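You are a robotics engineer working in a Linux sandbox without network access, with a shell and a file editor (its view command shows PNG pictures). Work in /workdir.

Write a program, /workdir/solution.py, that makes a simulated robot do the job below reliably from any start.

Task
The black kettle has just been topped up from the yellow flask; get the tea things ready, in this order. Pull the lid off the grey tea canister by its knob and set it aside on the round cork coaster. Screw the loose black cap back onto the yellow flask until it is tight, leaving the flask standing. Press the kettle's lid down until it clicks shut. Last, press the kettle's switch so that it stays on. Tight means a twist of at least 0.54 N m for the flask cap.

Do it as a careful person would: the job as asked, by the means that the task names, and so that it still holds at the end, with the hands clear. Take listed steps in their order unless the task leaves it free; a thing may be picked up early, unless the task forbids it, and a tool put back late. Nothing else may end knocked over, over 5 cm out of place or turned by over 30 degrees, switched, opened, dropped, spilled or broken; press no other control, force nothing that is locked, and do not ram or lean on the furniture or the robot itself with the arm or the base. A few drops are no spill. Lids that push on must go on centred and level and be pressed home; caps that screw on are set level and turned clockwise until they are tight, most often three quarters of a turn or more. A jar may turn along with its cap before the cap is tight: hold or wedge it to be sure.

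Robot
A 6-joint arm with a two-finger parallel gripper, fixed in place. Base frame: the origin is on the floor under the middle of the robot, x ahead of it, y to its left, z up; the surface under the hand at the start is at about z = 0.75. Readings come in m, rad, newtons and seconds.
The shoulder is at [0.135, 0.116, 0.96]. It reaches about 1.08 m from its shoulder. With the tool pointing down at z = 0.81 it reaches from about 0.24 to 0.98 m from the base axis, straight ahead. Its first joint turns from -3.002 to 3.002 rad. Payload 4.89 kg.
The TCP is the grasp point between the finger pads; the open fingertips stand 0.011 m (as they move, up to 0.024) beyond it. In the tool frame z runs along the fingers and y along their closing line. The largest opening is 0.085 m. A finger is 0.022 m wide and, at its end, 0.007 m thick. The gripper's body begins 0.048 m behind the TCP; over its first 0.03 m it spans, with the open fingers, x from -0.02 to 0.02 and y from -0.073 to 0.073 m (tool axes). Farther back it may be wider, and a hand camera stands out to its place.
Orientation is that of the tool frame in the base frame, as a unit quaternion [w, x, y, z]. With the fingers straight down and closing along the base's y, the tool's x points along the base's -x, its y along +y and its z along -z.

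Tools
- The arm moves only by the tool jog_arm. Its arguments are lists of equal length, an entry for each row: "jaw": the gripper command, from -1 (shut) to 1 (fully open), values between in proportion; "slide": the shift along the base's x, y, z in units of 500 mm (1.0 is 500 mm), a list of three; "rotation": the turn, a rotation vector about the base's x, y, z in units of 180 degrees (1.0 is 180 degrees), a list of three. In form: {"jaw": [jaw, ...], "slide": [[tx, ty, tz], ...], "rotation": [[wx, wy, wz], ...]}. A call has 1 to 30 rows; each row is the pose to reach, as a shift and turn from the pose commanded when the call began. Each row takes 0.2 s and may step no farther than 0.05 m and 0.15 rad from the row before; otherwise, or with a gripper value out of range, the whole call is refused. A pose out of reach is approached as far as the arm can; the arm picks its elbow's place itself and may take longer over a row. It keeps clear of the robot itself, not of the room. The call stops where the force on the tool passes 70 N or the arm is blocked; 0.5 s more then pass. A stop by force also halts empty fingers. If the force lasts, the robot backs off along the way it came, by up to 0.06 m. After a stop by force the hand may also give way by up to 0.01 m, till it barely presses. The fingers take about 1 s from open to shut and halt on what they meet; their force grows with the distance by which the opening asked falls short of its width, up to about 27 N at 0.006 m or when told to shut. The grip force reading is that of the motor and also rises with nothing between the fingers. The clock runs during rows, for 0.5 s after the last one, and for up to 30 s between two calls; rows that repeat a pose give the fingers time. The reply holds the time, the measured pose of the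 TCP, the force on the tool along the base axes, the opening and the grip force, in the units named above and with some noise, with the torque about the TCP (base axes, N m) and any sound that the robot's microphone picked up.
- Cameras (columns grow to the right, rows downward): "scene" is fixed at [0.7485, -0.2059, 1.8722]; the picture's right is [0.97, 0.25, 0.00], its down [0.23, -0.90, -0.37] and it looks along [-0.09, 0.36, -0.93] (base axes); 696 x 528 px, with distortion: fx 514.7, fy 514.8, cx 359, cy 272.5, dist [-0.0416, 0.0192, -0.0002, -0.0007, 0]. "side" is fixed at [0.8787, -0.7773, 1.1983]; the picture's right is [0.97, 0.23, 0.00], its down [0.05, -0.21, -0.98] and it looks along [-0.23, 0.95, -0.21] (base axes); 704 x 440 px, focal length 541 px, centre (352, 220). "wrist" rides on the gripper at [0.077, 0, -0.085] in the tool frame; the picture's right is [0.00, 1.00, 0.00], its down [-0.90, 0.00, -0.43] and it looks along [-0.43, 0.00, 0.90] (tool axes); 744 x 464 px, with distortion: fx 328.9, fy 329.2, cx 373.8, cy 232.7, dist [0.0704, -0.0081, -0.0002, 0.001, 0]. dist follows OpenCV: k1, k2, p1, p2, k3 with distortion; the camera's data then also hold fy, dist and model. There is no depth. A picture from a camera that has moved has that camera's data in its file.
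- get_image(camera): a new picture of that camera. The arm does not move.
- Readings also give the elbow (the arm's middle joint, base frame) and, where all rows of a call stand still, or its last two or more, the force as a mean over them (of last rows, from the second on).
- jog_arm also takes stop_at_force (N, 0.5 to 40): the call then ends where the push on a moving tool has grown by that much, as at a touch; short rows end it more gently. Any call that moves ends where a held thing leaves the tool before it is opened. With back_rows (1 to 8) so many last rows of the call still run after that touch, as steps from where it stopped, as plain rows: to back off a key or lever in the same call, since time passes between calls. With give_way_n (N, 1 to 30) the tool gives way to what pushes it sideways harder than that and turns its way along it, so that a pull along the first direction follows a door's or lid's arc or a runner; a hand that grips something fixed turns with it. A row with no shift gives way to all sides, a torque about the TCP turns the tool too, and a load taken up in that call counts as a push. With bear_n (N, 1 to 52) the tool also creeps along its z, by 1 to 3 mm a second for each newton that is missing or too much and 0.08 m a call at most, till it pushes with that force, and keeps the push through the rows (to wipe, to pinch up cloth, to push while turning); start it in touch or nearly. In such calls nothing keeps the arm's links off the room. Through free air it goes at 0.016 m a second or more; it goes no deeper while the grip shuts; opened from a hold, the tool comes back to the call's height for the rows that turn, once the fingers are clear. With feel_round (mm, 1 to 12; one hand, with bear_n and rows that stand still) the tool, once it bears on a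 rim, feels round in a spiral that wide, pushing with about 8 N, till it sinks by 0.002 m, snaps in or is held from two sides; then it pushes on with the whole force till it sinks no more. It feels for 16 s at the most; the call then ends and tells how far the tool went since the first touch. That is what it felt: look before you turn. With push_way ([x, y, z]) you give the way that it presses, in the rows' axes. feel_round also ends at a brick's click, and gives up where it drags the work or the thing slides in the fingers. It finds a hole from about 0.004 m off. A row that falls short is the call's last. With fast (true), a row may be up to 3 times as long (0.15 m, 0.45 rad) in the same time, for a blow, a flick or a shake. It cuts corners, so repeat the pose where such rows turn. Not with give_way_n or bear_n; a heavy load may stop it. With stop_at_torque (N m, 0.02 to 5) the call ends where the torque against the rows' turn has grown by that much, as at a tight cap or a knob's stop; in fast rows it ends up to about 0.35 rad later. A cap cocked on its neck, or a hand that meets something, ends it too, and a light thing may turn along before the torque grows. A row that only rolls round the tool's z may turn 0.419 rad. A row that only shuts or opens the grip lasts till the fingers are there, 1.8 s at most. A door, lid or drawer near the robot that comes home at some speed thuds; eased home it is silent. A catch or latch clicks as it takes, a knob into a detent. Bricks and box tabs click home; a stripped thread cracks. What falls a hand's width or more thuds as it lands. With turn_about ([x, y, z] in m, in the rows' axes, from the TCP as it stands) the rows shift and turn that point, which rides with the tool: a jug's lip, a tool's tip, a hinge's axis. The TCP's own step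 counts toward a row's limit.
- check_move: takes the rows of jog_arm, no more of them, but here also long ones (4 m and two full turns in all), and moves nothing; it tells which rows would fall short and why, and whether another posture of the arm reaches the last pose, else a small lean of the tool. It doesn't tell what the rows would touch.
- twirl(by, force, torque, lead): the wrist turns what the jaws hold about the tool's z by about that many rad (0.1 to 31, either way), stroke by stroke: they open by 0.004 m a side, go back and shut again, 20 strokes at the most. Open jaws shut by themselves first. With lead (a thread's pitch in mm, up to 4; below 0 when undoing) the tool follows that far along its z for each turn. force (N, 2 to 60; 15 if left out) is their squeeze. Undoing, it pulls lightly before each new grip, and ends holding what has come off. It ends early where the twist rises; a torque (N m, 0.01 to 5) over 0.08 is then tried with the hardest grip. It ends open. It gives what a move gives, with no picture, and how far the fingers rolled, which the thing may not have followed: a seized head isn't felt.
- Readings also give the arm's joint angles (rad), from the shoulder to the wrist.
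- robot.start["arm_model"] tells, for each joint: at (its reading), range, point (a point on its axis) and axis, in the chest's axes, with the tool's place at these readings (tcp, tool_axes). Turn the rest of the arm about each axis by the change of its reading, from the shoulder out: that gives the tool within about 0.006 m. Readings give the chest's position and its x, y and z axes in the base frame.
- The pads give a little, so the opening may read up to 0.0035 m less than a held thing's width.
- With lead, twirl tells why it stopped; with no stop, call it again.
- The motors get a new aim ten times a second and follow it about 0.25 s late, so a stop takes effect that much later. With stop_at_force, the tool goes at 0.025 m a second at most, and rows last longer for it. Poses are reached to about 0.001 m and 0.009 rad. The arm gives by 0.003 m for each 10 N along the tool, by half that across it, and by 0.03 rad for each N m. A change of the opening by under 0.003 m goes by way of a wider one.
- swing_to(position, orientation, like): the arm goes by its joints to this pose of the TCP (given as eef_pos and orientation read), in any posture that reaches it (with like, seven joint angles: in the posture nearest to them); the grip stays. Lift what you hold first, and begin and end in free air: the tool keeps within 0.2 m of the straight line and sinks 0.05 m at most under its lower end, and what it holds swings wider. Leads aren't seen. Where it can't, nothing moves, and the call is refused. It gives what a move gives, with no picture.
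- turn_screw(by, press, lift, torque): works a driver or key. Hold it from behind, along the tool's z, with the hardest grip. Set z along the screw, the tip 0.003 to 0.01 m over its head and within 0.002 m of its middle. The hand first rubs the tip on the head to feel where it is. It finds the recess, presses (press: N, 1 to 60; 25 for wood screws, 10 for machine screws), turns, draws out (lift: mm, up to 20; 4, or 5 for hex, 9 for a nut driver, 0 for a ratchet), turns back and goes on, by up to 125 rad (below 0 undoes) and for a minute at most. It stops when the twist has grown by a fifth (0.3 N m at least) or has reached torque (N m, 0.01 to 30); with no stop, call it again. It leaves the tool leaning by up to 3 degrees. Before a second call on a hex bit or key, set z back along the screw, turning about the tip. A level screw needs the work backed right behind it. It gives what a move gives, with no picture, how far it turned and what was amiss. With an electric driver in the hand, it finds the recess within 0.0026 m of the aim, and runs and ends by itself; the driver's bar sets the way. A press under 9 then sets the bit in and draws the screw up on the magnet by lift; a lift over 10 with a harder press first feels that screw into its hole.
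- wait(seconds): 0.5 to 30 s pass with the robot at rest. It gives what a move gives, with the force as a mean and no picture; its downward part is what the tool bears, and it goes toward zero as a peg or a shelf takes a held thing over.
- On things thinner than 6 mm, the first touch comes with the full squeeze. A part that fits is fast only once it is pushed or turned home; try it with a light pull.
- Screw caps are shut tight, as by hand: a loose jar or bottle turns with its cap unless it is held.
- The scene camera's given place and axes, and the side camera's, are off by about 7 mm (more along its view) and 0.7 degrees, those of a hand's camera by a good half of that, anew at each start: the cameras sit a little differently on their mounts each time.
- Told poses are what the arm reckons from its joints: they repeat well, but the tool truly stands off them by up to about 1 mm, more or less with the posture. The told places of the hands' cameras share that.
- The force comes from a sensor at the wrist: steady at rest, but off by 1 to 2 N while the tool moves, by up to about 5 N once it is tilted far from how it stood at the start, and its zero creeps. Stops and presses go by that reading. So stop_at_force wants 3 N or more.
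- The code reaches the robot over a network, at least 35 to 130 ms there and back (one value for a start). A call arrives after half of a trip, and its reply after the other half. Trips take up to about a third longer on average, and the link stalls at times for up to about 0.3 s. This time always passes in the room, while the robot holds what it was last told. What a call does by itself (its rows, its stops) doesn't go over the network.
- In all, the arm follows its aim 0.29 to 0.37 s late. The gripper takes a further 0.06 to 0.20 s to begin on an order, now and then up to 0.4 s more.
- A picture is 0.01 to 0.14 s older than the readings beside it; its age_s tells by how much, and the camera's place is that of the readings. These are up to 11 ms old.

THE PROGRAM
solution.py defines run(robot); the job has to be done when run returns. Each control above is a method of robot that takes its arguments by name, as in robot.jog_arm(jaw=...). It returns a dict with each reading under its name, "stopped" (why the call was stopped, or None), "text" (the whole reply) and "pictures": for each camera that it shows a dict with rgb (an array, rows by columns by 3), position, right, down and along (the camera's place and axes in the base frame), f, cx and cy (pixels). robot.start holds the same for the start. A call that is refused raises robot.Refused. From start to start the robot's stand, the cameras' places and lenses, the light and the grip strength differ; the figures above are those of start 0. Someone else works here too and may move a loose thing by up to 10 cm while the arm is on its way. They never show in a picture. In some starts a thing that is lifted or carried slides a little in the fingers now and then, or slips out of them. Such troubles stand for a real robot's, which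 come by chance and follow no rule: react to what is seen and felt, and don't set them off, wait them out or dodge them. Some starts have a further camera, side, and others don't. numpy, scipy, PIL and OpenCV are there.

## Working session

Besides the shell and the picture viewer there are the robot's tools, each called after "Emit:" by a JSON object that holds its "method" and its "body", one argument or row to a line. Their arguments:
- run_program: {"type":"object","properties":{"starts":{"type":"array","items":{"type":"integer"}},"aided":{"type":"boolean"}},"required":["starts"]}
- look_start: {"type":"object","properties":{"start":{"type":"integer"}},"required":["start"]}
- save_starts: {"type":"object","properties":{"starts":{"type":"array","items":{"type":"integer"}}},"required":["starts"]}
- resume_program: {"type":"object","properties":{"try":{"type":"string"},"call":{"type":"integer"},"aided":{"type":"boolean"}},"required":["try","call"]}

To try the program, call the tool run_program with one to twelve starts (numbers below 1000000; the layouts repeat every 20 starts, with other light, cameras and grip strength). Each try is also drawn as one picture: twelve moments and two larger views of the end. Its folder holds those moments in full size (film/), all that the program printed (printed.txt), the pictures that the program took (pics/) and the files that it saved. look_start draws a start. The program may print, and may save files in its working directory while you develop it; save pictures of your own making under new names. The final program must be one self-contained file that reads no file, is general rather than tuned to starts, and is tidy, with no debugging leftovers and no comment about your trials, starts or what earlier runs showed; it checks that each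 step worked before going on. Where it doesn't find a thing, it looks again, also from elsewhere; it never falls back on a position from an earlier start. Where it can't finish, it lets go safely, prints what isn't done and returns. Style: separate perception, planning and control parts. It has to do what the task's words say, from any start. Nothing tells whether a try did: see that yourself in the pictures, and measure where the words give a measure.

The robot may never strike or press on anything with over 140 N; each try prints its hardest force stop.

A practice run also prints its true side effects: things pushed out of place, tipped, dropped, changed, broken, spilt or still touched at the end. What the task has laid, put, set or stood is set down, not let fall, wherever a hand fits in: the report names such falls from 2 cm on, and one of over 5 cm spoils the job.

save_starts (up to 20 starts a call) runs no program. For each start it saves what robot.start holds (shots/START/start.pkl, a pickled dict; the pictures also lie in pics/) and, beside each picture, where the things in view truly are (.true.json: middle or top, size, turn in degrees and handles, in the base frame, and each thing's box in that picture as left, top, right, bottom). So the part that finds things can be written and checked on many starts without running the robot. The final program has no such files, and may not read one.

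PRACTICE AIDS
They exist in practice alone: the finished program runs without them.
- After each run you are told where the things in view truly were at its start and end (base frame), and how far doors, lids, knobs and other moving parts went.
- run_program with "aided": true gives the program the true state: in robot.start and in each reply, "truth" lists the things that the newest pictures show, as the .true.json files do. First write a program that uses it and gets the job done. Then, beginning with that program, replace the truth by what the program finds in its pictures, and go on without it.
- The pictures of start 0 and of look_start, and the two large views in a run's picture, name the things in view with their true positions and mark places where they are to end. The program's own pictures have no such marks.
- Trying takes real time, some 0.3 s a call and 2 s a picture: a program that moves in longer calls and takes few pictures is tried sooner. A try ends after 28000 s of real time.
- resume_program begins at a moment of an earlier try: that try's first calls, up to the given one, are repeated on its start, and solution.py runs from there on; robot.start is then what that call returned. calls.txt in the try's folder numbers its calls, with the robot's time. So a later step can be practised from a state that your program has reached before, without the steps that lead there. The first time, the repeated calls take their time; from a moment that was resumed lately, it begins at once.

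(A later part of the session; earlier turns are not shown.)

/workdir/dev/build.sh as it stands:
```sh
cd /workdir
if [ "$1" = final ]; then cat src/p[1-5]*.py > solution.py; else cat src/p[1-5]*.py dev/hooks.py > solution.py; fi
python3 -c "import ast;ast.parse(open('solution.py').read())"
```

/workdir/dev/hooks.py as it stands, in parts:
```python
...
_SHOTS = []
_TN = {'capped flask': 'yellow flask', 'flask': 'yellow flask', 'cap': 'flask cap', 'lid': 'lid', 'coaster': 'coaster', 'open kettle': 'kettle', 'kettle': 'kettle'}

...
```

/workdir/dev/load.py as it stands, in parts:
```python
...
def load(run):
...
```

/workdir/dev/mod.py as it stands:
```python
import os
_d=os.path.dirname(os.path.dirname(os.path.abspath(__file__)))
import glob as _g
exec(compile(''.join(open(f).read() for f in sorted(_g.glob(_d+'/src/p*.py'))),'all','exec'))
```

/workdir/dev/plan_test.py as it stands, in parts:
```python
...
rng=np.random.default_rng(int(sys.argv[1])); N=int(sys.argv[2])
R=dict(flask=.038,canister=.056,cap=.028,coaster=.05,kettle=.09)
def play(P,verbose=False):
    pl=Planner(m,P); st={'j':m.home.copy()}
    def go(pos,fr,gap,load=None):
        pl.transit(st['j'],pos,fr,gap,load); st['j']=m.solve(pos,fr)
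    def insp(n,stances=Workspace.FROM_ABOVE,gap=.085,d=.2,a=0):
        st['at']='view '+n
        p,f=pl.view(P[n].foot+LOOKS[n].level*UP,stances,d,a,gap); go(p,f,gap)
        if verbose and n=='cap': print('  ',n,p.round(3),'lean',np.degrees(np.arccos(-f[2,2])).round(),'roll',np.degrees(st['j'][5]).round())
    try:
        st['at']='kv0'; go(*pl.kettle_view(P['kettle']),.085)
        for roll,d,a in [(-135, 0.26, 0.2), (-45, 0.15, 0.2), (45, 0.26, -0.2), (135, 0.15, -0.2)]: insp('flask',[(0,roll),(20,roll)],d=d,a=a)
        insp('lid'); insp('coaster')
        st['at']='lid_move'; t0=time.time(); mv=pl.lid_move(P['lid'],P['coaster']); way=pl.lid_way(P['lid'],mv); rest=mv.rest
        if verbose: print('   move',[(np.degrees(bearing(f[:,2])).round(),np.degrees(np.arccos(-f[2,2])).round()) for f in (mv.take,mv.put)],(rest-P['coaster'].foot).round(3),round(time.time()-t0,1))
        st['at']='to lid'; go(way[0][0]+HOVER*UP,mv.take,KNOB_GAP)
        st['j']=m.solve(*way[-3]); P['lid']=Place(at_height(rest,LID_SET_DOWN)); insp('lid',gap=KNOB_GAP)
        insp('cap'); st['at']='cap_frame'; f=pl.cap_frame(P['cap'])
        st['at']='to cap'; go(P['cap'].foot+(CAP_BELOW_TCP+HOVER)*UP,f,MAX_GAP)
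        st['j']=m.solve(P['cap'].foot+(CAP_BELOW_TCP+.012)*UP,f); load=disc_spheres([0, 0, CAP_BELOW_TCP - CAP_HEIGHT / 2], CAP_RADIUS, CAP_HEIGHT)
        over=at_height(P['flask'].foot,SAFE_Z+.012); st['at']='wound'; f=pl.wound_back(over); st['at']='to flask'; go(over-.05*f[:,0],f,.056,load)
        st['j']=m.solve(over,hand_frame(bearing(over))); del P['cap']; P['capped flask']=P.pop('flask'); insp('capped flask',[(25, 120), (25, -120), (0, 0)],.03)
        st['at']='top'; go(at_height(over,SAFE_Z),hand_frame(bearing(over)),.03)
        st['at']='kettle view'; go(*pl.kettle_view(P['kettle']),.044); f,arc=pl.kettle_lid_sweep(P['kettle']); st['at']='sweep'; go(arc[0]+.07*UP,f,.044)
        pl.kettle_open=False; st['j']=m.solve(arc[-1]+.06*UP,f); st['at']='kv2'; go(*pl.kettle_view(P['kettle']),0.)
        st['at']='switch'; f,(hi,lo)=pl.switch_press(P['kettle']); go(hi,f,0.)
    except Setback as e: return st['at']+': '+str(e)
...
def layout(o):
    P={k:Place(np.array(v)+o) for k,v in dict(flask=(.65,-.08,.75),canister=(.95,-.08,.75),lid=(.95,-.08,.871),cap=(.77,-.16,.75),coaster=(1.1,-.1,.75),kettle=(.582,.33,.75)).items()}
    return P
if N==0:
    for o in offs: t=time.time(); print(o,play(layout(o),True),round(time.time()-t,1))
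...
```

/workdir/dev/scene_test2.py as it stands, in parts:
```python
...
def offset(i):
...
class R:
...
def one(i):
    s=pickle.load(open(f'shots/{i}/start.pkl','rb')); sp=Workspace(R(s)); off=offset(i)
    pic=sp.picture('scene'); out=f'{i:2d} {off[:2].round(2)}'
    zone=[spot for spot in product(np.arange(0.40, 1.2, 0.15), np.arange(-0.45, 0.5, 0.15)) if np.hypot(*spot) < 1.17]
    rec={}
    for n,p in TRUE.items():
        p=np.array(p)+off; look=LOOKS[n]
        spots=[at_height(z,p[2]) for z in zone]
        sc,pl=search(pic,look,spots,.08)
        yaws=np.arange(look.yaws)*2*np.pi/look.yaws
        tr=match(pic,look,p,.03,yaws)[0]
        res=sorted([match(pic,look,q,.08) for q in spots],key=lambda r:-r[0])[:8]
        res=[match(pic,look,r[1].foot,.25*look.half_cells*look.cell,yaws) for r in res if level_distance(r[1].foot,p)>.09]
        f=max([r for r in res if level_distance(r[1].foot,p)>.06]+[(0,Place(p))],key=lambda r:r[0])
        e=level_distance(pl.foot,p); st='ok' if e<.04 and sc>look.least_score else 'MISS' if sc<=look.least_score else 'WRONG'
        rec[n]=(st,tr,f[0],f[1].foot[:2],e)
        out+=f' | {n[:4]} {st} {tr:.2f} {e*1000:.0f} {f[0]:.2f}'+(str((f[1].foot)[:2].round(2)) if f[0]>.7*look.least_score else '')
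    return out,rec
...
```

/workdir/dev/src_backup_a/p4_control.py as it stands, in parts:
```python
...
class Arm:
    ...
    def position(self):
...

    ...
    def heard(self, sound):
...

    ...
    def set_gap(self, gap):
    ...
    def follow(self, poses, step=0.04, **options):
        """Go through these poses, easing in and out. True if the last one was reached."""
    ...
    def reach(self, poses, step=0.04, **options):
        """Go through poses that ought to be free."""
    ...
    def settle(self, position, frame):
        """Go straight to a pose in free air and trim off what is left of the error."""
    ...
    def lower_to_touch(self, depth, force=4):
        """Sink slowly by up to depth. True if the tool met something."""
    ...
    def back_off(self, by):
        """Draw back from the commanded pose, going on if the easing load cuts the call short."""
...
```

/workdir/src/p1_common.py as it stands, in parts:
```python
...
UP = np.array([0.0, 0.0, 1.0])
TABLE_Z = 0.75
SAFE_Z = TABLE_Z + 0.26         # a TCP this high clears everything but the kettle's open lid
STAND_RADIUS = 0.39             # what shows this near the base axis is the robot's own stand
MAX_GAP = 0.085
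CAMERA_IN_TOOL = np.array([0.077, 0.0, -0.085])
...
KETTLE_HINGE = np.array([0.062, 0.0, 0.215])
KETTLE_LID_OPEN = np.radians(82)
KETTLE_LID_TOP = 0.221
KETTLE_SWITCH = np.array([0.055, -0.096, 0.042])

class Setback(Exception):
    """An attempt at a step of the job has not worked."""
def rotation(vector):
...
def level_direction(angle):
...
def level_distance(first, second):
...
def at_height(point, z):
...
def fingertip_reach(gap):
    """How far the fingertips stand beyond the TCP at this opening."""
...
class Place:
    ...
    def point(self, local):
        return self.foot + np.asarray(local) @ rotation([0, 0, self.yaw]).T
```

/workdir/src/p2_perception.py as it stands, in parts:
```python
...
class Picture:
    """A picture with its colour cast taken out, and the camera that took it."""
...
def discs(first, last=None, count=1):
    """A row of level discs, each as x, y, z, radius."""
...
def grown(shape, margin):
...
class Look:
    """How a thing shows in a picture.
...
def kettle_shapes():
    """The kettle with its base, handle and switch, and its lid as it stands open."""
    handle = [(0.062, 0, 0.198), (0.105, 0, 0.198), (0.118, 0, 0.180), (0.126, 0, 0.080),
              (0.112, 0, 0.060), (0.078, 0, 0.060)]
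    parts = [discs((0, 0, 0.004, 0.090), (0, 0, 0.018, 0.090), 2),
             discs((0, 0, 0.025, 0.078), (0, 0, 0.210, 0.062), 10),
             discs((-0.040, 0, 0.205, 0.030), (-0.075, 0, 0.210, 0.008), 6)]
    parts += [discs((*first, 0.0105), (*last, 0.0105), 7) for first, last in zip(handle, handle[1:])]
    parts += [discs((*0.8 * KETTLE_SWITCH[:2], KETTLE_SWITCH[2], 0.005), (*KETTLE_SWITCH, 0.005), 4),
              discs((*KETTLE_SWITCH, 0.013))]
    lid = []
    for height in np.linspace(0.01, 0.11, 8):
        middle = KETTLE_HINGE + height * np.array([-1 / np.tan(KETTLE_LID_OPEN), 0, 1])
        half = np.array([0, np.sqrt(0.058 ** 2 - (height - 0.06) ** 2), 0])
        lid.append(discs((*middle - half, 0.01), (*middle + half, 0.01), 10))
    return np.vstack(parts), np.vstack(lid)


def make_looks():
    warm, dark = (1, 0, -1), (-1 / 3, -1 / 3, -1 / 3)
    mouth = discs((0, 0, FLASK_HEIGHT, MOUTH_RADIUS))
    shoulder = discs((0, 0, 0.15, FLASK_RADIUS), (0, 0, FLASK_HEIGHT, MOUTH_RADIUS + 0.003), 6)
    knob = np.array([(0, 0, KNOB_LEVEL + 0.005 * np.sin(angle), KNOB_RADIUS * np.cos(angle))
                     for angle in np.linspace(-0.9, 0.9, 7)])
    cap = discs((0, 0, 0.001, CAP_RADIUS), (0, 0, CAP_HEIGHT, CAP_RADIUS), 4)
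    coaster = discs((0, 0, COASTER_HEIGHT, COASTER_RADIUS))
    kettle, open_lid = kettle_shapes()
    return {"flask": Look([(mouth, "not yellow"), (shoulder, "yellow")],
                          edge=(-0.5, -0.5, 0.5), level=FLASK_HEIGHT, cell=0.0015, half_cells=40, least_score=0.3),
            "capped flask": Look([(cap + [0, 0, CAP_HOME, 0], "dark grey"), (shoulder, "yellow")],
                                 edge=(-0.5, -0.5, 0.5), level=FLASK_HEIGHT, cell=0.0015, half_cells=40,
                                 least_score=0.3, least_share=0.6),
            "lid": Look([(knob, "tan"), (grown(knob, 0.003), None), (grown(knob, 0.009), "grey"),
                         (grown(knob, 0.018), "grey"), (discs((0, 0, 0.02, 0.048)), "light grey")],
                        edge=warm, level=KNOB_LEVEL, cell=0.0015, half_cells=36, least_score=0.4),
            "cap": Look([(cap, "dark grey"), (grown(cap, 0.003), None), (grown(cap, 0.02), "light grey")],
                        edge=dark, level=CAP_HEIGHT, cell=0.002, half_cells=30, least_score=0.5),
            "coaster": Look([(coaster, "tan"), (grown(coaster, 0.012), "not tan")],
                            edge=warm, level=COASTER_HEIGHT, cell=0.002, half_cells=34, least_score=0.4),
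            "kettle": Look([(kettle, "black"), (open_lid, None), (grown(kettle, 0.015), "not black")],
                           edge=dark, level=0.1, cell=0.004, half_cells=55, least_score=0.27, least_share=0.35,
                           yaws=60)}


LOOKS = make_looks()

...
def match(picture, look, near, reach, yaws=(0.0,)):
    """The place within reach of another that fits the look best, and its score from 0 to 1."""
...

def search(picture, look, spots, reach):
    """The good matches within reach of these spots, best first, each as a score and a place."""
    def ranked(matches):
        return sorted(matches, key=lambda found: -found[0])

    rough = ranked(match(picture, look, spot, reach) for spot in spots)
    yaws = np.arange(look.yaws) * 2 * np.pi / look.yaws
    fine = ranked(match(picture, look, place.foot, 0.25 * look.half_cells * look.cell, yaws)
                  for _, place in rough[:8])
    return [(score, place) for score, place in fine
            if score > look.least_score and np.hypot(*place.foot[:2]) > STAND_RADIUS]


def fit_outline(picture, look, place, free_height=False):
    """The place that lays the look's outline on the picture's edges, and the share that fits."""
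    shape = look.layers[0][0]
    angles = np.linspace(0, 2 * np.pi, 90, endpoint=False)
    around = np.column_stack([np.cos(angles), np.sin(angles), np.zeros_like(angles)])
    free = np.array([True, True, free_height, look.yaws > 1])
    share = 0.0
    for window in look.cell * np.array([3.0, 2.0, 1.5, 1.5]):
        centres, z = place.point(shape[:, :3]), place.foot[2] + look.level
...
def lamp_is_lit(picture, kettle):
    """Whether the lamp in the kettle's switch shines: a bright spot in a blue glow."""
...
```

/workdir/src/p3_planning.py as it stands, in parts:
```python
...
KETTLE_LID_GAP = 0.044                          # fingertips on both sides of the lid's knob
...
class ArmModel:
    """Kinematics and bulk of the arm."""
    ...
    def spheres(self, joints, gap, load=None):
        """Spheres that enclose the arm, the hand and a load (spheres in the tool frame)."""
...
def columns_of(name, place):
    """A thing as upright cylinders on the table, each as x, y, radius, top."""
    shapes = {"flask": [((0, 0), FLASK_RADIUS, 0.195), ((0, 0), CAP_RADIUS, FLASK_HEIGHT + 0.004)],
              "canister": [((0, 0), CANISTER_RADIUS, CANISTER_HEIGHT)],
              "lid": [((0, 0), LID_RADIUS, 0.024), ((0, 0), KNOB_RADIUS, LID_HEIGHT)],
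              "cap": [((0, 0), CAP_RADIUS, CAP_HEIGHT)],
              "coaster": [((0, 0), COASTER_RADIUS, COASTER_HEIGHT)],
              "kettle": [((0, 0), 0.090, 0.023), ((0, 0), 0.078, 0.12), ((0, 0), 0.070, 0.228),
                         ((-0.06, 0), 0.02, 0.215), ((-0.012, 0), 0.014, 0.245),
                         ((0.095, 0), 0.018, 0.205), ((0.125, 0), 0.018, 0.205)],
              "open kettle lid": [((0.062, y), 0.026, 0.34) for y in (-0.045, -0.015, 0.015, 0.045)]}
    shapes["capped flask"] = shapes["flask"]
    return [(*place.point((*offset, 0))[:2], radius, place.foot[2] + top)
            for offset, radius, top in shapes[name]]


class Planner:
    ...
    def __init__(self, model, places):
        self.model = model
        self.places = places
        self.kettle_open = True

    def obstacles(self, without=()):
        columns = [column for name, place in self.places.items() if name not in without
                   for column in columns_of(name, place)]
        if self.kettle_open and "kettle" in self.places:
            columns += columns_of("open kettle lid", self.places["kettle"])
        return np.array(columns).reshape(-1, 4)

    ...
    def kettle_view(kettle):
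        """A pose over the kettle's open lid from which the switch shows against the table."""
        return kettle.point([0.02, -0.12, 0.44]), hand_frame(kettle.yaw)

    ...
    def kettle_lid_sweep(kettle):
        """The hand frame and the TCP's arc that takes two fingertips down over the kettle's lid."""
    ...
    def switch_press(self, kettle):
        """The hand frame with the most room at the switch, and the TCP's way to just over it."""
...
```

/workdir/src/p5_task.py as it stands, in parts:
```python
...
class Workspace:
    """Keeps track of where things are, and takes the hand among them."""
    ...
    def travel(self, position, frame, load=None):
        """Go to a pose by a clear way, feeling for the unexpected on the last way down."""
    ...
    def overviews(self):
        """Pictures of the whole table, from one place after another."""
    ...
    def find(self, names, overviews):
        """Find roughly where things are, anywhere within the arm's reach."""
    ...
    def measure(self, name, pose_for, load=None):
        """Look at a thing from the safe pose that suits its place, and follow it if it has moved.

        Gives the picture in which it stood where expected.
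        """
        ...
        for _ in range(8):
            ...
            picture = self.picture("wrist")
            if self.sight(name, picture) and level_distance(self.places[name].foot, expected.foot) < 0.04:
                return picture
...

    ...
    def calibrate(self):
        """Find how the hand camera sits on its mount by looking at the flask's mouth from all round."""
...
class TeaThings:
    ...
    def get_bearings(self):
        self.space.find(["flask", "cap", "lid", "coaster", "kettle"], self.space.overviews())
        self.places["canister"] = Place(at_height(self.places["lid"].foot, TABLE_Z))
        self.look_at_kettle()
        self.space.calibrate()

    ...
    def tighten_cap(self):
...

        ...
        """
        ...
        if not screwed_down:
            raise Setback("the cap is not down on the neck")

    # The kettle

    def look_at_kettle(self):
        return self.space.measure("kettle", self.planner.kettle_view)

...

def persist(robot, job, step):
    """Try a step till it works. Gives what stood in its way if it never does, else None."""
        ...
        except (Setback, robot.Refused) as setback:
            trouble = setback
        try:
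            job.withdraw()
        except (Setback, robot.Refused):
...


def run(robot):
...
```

```bash
cd /workdir && python3 - <<'EOF'
p='src/p2_perception.py'; s=open(p).read()
a=s.index("    lid = []\n"); b=s.index("def make_looks")
s=s[:a]+'''    lid, upward = [], np.array([-np.cos(KETTLE_LID_OPEN), 0, np.sin(KETTLE_LID_OPEN)])
    for angle in np.linspace(0.15, np.pi - 0.15, 14):
        middle = KETTLE_HINGE + KETTLE_LID_RADIUS * (1 + np.cos(angle)) * upward
        half = np.array([0, KETTLE_LID_RADIUS * np.sin(angle) - 0.007, 0])
        lid.append(discs((*middle - half, 0.007), (*middle + half, 0.007), 14))
    return np.vstack(parts), np.vstack(parts + lid)


'''+s[b:]
s=s.replace('''"""The kettle with its base, handle and switch, and its lid as it stands open."""''','''"""The kettle with its base, handle and switch: shut, and with its lid standing open."""''')
s=s.replace('''    kettle, open_lid = kettle_shapes()
''','''    kettles = {name: Look([(shape, "black"), (grown(shape, 0.015), "not black")], edge=dark, level=0.1,
                          cell=0.004, half_cells=55, least_score=0.27, least_share=0.35, yaws=60)
               for name, shape in zip(("shut kettle", "open kettle"), kettle_shapes())}
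''')
a=s.index('''            "kettle": Look('''); b=s.index("LOOKS = make_looks()")
s=s[:a]+"            **kettles}\n\n\n"+s[b:]
open(p,'w').write(s)

p='src/p1_common.py'; s=open(p).read()
s=s.replace("KETTLE_LID_TOP = 0.221\n","KETTLE_LID_RADIUS, KETTLE_LID_TOP = 0.0595, 0.221\n")
open(p,'w').write(s)

p='src/p3_planning.py'; s=open(p).read()
s=s.replace('''              "kettle": [((0, 0), 0.090, 0.023), ((0, 0), 0.078, 0.12), ((0, 0), 0.070, 0.228),
                         ((-0.06, 0), 0.02, 0.215), ((-0.012, 0), 0.014, 0.245),
                         ((0.095, 0), 0.018, 0.205), ((0.125, 0), 0.018, 0.205)],
              "open kettle lid": [((0.062, y), 0.026, 0.34) for y in (-0.045, -0.015, 0.015, 0.045)]}
    shapes["capped flask"] = shapes["flask"]
''','''              "shut kettle": [((0, 0), 0.090, 0.023), ((0, 0), 0.078, 0.12), ((0, 0), 0.070, 0.228),
                              ((-0.06, 0), 0.02, 0.215), ((-0.012, 0), 0.014, 0.245),
                              ((0.095, 0), 0.018, 0.205), ((0.125, 0), 0.018, 0.205)]}
    shapes["open kettle"] = shapes["shut kettle"] + [((0.062, y), 0.026, 0.34) for y in np.linspace(-0.045, 0.045, 4)]
    shapes["capped flask"] = shapes["flask"]
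''')
s=s.replace("        self.kettle_open = True\n","")
s=s.replace('''        if self.kettle_open and "kettle" in self.places:
            columns += columns_of("open kettle lid", self.places["kettle"])
''','')
s=s.replace("A pose over the kettle's open lid from which","A pose higher than the kettle's open lid, from which")
open(p,'w').write(s)

p='src/p1_common.py'; s=open(p).read()
s=s.replace('''        return self.foot + np.asarray(local) @ rotation([0, 0, self.yaw]).T
''','''        return self.foot + np.asarray(local) @ rotation([0, 0, self.yaw]).T

    def is_near(self, other):
        return level_distance(self.foot, other.foot) < 0.04 and np.cos(self.yaw - other.yaw) > np.cos(0.15)
''')
open(p,'w').write(s)

p='src/p5_task.py'; s=open(p).read()
s=s.replace('''level_distance(self.places[name].foot, expected.foot) < 0.04:''','''self.places[name].is_near(expected):''')
s=s.replace('''"coaster", "kettle"], self.space.overviews())''','''"coaster", "open kettle"], self.space.overviews())''')
s=s.replace('''        self.look_at_kettle()
        self.space.calibrate()''','''        self.look_at_kettle("open kettle")
        self.space.calibrate()''')
a=s.index("    def look_at_kettle(self)"); b=s.index("def persist")
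s=s[:a]+'''    def look_at_kettle(self, name):
        return self.space.measure(name, self.planner.kettle_view)

    def shut_kettle(self):
        arm = self.arm
        name = "open kettle" if "open kettle" in self.places else "shut kettle"
        arm.set_gap(KETTLE_LID_GAP)
        self.look_at_kettle(name)
        frame, arc = self.planner.kettle_lid_sweep(self.places[name])
        self.space.travel(arc[0] + 0.07 * UP, frame)
        arm.follow([(position, frame) for position in arc], step=0.005, stop_at_force=12)
        touched = arm.lower_to_touch(0.035, force=12 if arm.heard("click") else 25)
        height = arm.position[2] - fingertip_reach(KETTLE_LID_GAP) - TABLE_Z
        is_down = touched and abs(height - KETTLE_LID_TOP) < 0.006
        arm.back_off(0.08 * UP)
        if is_down or arm.heard("click"):
            self.places["shut kettle"] = self.places.pop(name)
        if not is_down:
            raise Setback("the kettle's lid did not come down under the fingertips")
        if not arm.heard("click"):
            raise Setback("the kettle's lid did not click")

    def kettle_is_on(self):
        picture = self.look_at_kettle("shut kettle")
        return lamp_is_lit(picture, self.places["shut kettle"])

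    def switch_on(self):
        arm = self.arm
        arm.set_gap(0.0)
        if self.kettle_is_on():
            return
        frame, (high, low) = self.planner.switch_press(self.places["shut kettle"])
        self.space.travel(high, frame)
        if arm.follow([(low, frame)], step=0.012, stop_at_force=8):
            arm.settle(low, frame)
            arm.lower_to_touch(0.032, force=8)
            arm.back_off(low - arm.position)
        arm.reach([(high, frame)], step=0.02)
        if not self.kettle_is_on():
            raise Setback("the lamp in the kettle's switch is not lit")


'''+s[b:]
open(p,'w').write(s)

p='dev/hooks.py'; s=open(p).read()
s=s.replace("'kettle': 'kettle'}","'shut kettle': 'kettle'}"); open(p,'w').write(s)
p='dev/plan_test.py'; s=open(p).read()
s=s.replace("pl.kettle_open=False;","P['shut kettle']=P.pop('open kettle');")
s=s.replace("go(*pl.kettle_view(P['kettle']),0.)","go(*pl.kettle_view(P['shut kettle']),0.)").replace("pl.switch_press(P['kettle'])","pl.switch_press(P['shut kettle'])").replace("P['kettle']","P['open kettle']")
s=s.replace("    return P\n","    P['open kettle']=P.pop('kettle'); return P\n").replace("R=dict(flask=.038,canister=.056,cap=.028,coaster=.05,kettle=.09)","R={'flask':.038,'canister':.056,'cap':.028,'coaster':.05,'open kettle':.09}")
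open(p,'w').write(s)
EOF
python3 dev/plan_test.py 0 0 | grep None
cat > dev/kw3.py <<'EOF'
import sys,pickle,glob; sys.path.insert(0,'dev')
from mod import *
from scene_test2 import offset
def wrist(run):
    st,shots=pickle.load(open(f'{run}/shots.pkl','rb')); m=ArmModel(st); out=[]
    p=np.array([.582,.33,.75])+offset(int(run.split('start')[1])); mount=next((x['mount'] for x in shots if 'mount' in x),None)
    ks=[s for s in shots if 'wrist' in s['pictures'] and any('kettle' in f[0] for f in s.get('fits',[]))]
    for s in ks:
        name='open kettle' if s['arm']['finger_gap']>.03 else 'shut kettle'; look=LOOKS[name]
        pic=Picture(s['pictures']['wrist'],m.spheres(np.array(s['arm']['joint angles'])[m.moving],s['arm']['finger_gap']),mount)
        r=search(pic,look,[p+.04*level_direction(s['n'])],.12)
        if not r: out.append((name,0,0,0,0,0,0)); continue
        pl,sh=fit_outline(pic,look,r[0][1])
        out.append((name,r[0][0],sh,(np.degrees(pl.yaw)+180)%360-180,*((pl.foot-p)[:2]*1000),float(lamp_is_lit(pic,pl)==(s is ks[-1]))))
    return out
from multiprocessing import Pool
cv2.setNumThreads(1); np.set_printoptions(suppress=True,linewidth=150)
with Pool(2) as P: r=sum(P.map(wrist,sorted(glob.glob('runs/02[2-5]_start*')+glob.glob('runs/030*'))),[])
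for k in ('open kettle','shut kettle'):
    a=[x[1:] for x in r if x[0]==k]; print(k,len(a),'(score, share, yaw, dx, dy, lamp right)\n',np.percentile(a,[0,5,50,95,100],axis=0).T.round(2))
EOF
OMP_NUM_THREADS=1 timeout 540 python3 -u dev/kw3.py
```

```text
[0, 0, 0] None 3.8
[-0.05, 0, 0] None 1.5
[-0.1, 0, 0] None 1.5
[-0.1, -0.05, 0] None 1.6
open kettle 34 (score, share, yaw, dx, dy, lamp right)
 [[   0.28    0.35    0.38    0.46    0.58]
 [   0.39    0.52    0.56    0.59    0.73]
 [-105.34   -0.44   -0.09    0.22    0.28]
 [  -2.02   -0.8     0.46    1.58    1.9 ]
 [  -2.28   -1.09    0.06    2.78    3.95]
 [   1.      1.      1.      1.      1.  ]]
shut kettle 56 (score, share, yaw, dx, dy, lamp right)
 [[ 0.38  0.41  0.44  0.51  0.53]
 [ 0.67  0.68  0.71  0.74  0.75]
 [-0.34 -0.29  0.    0.29  0.38]
 [-1.25 -0.9   0.65  1.78  2.85]
 [-2.35 -1.63  0.07  1.97  2.59]
 [ 1.    1.    1.    1.    1.  ]]
```

```bash
cd /workdir && cat > dev/kw4.py <<'EOF'
import sys,pickle,glob; sys.path.insert(0,'dev')
from mod import *
from scene_test2 import offset
yaws=np.arange(60)*np.pi/30; look=LOOKS['open kettle']
def wrist(run):
    st,shots=pickle.load(open(f'{run}/shots.pkl','rb')); m=ArmModel(st); out=[]
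    p=np.array([.582,.33,.75])+offset(int(run.split('start')[1])); mount=next((x['mount'] for x in shots if 'mount' in x),None)
    for s in shots:
        if 'wrist' in s['pictures'] and any('kettle' in f[0] for f in s.get('fits',[])) and s['arm']['finger_gap']>.03:
            pic=Picture(s['pictures']['wrist'],m.spheres(np.array(s['arm']['joint angles'])[m.moving],s['arm']['finger_gap']),mount)
            for dist in (.04,.1):
                near=p+dist*level_direction(s['n']); a=match(pic,look,near,.12); b=match(pic,look,a[1].foot,.055,yaws); c=match(pic,look,b[1].foot,.055,yaws)
                t=lambda r:f"{r[0]:.2f} {((r[1].foot-p)[:2]*1000).round().astype(int)} y{np.degrees(r[1].yaw):.0f}"
                if b[0]<.36 or abs(np.cos(b[1].yaw))<.99 or c[0]<.36: out.append(f"{run[5:]} {s['n']} d{dist}: {t(a)} -> {t(b)} -> {t(c)}")
    return out
from multiprocessing import Pool
cv2.setNumThreads(1)
with Pool(2) as P: print('\n'.join(sum(P.map(wrist,sorted(glob.glob('runs/02[2-5]_start*')+glob.glob('runs/030*'))),[])))
EOF
OMP_NUM_THREADS=1 timeout 540 python3 -u dev/kw4.py
```

```text
022_start11 80 d0.1: 0.19 [-3 25] y0 -> 0.33 [ -3 -15] y6 -> 0.41 [-3 -3] y0
022_start5 94 d0.1: 0.17 [221  15] y0 -> 0.23 [165  67] y270 -> 0.16 [149  55] y288
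022_start6 91 d0.1: 0.15 [-15  -1] y0 -> 0.36 [ 1 -9] y0 -> 0.41 [ 1 -9] y6
022_start7 95 d0.04: 0.27 [ 1 -1] y0 -> 0.36 [-3 -9] y6 -> 0.37 [-3 -5] y0
022_start7 95 d0.1: 0.17 [-23 -12] y0 -> 0.33 [-3 -8] y252 -> 0.38 [-3 -4] y0
023_start1 94 d0.04: 0.23 [-33  10] y0 -> 0.28 [  7 -18] y252 -> 0.41 [-1 -6] y6
023_start1 94 d0.1: 0.15 [45 59] y0 -> 0.27 [5 3] y6 -> 0.40 [ 1 -9] y6
023_start4 79 d0.1: 0.18 [-46  36] y0 -> 0.30 [-6 -4] y144 -> 0.56 [-6  4] y0
023_start9 93 d0.1: 0.14 [-8 17] y0 -> 0.34 [  0 -15] y6 -> 0.39 [ 0 -7] y6
024_start2 96 d0.04: 0.22 [  1 -25] y0 -> 0.34 [-3 -5] y6 -> 0.41 [-3 -9] y0
025_start20 76 d0.04: 0.28 [-11 -17] y0 -> 0.35 [ 1 -5] y0 -> 0.42 [ 1 -9] y6
025_start21 74 d0.1: 0.17 [-11  25] y0 -> 0.31 [-3  1] y354 -> 0.42 [  1 -11] y6
025_start25 73 d0.1: 0.15 [-22 -12] y0 -> 0.36 [ 2 -8] y0 -> 0.42 [-2 -4] y0
025_start27 80 d0.1: 0.20 [ 5 25] y0 -> 0.33 [ -3 -15] y6 -> 0.38 [ 1 -7] y6
025_start28 75 d0.04: 0.25 [-11  -4] y0 -> 0.36 [ 1 -8] y0 -> 0.40 [ 1 -8] y6
025_start28 75 d0.1: 0.15 [-32   1] y0 -> 0.27 [  0 -15] y246 -> 0.38 [ 0 -7] y6
025_start30 81 d0.1: 0.20 [-26   5] y0 -> 0.32 [  6 -15] y0 -> 0.40 [-6 -7] y0
025_start31 104 d0.1: 0.15 [-15  -8] y0 -> 0.36 [-3 -8] y0 -> 0.39 [-3 -4] y0
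030_start23 3 d0.04: 0.23 [28  6] y0 -> 0.35 [-8 -6] y6 -> 0.40 [ 0 -2] y0
030_start23 75 d0.1: 0.19 [-32   9] y0 -> 0.29 [  4 -11] y246 -> 0.41 [ 0 -3] y6
030_start25 6 d0.1: 0.15 [140  80] y0 -> 0.29 [148  64] y282 -> 0.27 [148  68] y282
030_start34 81 d0.1: 0.19 [-30   9] y0 -> 0.30 [  2 -15] y246 -> 0.41 [-2 -7] y6
030_start54 6 d0.1: 0.16 [136  76] y0 -> 0.28 [148  64] y282 -> 0.26 [144  68] y282
```

```bash
cd /workdir && python3 - <<'EOF'
p='src/p2_perception.py'; s=open(p).read()
a=s.index("def search("); b=s.index("def fit_outline(")
s=s[:a]+'''def search(picture, look, spots, reach):
    """The good matches within reach of these spots, best first, each as a score and a place.

    A tall thing's outline changes with its place, so the best are matched again from where they lie.
    """
    def ranked(found):
        return sorted(found, key=lambda pair: -pair[0])

    matches = ranked(match(picture, look, spot, reach) for spot in spots)
    yaws = np.arange(look.yaws) * 2 * np.pi / look.yaws
    for count in (8, 5):
        matches = ranked(match(picture, look, place.foot, 0.25 * look.half_cells * look.cell, yaws)
                         for _, place in matches[:count])
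    return [(score, place) for score, place in matches
            if score > look.least_score and np.hypot(*place.foot[:2]) > STAND_RADIUS]


'''+s[b:]
s=s.replace("least_score=0.27","least_score=0.3")
open(p,'w').write(s)
EOF
cat > dev/find_test.py <<'EOF'
import sys,pickle,time; sys.path.insert(0,'dev')
from mod import *
from scene_test2 import offset,R
TRUE={'flask':(.65,-.08),'lid':(.95,-.08),'cap':(.77,-.16),'coaster':(1.1,-.1),'open kettle':(.582,.33)}
def one(i):
    sp=Workspace(R(pickle.load(open(f'shots/{i}/start.pkl','rb')))); t=time.process_time()
    try: sp.find(TRUE,[sp.picture('scene')])
    except Setback as e: print(i,e,flush=True)
    e={n:level_distance(p.foot,offset(i)[:2]+TRUE[n]) for n,p in sp.places.items()}; k=sp.places.get('open kettle')
    if max(e.values())>.04 or (k and np.cos(k.yaw)<.99): print(i,e,k,flush=True)
    return max(e.values()),time.process_time()-t
from multiprocessing import Pool
cv2.setNumThreads(1)
with Pool(2) as P: r=np.array(P.map(one,range(int(sys.argv[1]),int(sys.argv[2]))))
print('done',len(r),r.max(0),r.mean(0))
EOF
export OMP_NUM_THREADS=1; (python3 -u dev/kw3.py; python3 -u dev/find_test.py 0 100) 2>&1
```

```text
open kettle 34 (score, share, yaw, dx, dy, lamp right)
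 [[ 0.36  0.37  0.4   0.48  0.57]
 [ 0.52  0.53  0.56  0.59  0.72]
 [-0.46 -0.42 -0.06  0.22  0.28]
 [-2.02 -0.79  0.47  1.58  1.87]
 [-2.22 -1.1   0.03  2.75  3.97]
 [ 1.    1.    1.    1.    1.  ]]
shut kettle 56 (score, share, yaw, dx, dy, lamp right)
 [[ 0.41  0.42  0.46  0.48  0.49]
 [ 0.67  0.68  0.71  0.74  0.75]
 [-0.33 -0.29 -0.    0.29  0.38]
 [-1.25 -0.9   0.65  1.78  2.85]
 [-2.35 -1.63  0.07  1.96  2.58]
 [ 1.    1.    1.    1.    1.  ]]
85 {'cap': np.float64(0.01979898987322339), 'coaster': np.float64(0.021260291625469392), 'flask': np.float64(0.018741664813991338), 'lid': np.float64(0.018821530224718712), 'open kettle': np.float64(0.6955228249310013)} Place(foot=array([1.176, 0.376, 0.75 ]), yaw=np.float64(1.2566370614359172))
done 100 [0.69552282 9.00111541] [0.02190634 7.74406711]
```

```bash
cd /workdir && cat > dev/t5.py <<'EOF'
import sys,pickle; sys.path.insert(0,'dev')
from mod import *
from scene_test2 import offset,R
i=85; sp=Workspace(R(pickle.load(open(f'shots/{i}/start.pkl','rb')))); pic=sp.picture('scene'); look=LOOKS['open kettle']
zone=[at_height(z,.75) for z in product(np.arange(0.40, 1.2, 0.15), np.arange(-0.45, 0.5, 0.15)) if np.hypot(*z) < 1.17]
print(offset(i))
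for s,p in sorted((match(pic,look,z,.08) for z in zone),key=lambda r:-r[0])[:10]: print('rough',round(float(s),2),p.foot.round(2))
for s,p in search(pic,look,zone,.08): print(round(float(s),2),p.foot.round(2),np.degrees(p.yaw).round())
EOF
python3 dev/t5.py
```

```text
[-0.1  0.   0. ]
rough 0.37 [0.47 0.32 0.75]
rough 0.3 [0.47 0.31 0.75]
rough 0.16 [0.82 0.08 0.75]
rough 0.13 [0.62 0.39 0.75]
rough 0.13 [ 0.81 -0.51  0.75]
rough 0.11 [1.08 0.38 0.75]
rough 0.11 [0.51 0.39 0.75]
rough 0.1 [0.43 0.39 0.75]
rough 0.08 [0.35 0.05 0.75]
rough 0.08 [1.07 0.19 0.75]
0.5 [1.18 0.38 0.75] 72.0
0.48 [0.48 0.31 0.75] 0.0
0.44 [0.47 0.31 0.75] 0.0
0.43 [0.48 0.31 0.75] 0.0
0.43 [0.48 0.31 0.75] 0.0
```

View /workdir/shots/85/pics/000_scene.png

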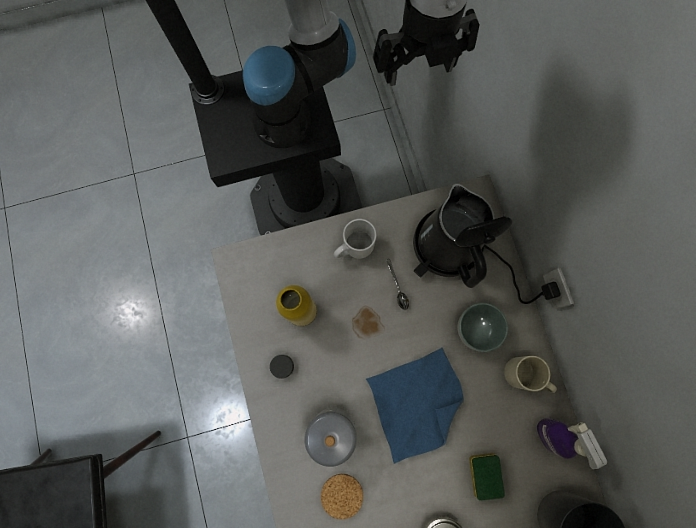

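```bash
cd /workdir && python3 - <<'EOF'
p='src/p1_common.py'; s=open(p).read()
s=s.replace("STAND_RADIUS = 0.39             # what shows this near the base axis is the robot's own stand\n","NEAREST, FARTHEST = 0.39, 1.21  # from the base axis: clear of the robot's own stand, and within reach\n")
open(p,'w').write(s)
p='src/p2_perception.py'; s=open(p).read()
s=s.replace("np.hypot(*place.foot[:2]) > STAND_RADIUS","NEAREST < np.hypot(*place.foot[:2]) < FARTHEST")
open(p,'w').write(s)
EOF
OMP_NUM_THREADS=1 python3 dev/find_test.py 84 88; sh dev/build.sh final; python3 -m pyflakes solution.py 2>&1 | head; python3 - <<'EOF'
import ast,re,collections
src=open('/workdir/solution.py').read(); t=ast.parse(src)
names=set()
for n in ast.walk(t):
    if isinstance(n,(ast.FunctionDef,ast.ClassDef)): names.add(n.name)
    if isinstance(n,ast.Name) and isinstance(n.ctx,ast.Store): names.add(n.id)
    if isinstance(n,ast.alias): names.add(n.asname or n.name)
    if isinstance(n,ast.arg): names.add(n.arg)
    if isinstance(n,ast.Attribute) and isinstance(n.ctx,ast.Store): names.add(n.attr)
print([n for n in names if len(re.findall(r'\b'+n+r'\b',src))<2])
print(len(src.splitlines()),max(map(len,src.splitlines())),[i+1 for i,l in enumerate(src.splitlines()) if len(l)>120])
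print(re.findall(r'.*(?:truth|start \d|trial|debug|open\().*',src))
EOF
```

```text
done 4 [0.02126029 8.16538117] [0.01417247 7.91757834]
python3.13: No module named pyflakes
['run']
1357 120 []
[]
```

```bash
cd /workdir && python3 - <<'EOF'
p='src/p5_task.py'; s=open(p).read()
s=s.replace('''            raise Setback("the cap is not down on the neck")
''','''            raise Setback("the cap is not down on the neck")
        print(f"The cap is tight: it took a twist of {max(twists):.2f} N m.")
''')
s=s.replace('''            trouble = setback
''','''            trouble = setback
            print(f"Setback: {trouble}.")
''')
open(p,'w').write(s)
EOF
sh dev/build.sh final; md5sum solution.py
```

```text
4a8ed7f68dd3ef4c50fb38d063b73dbe  solution.py
```

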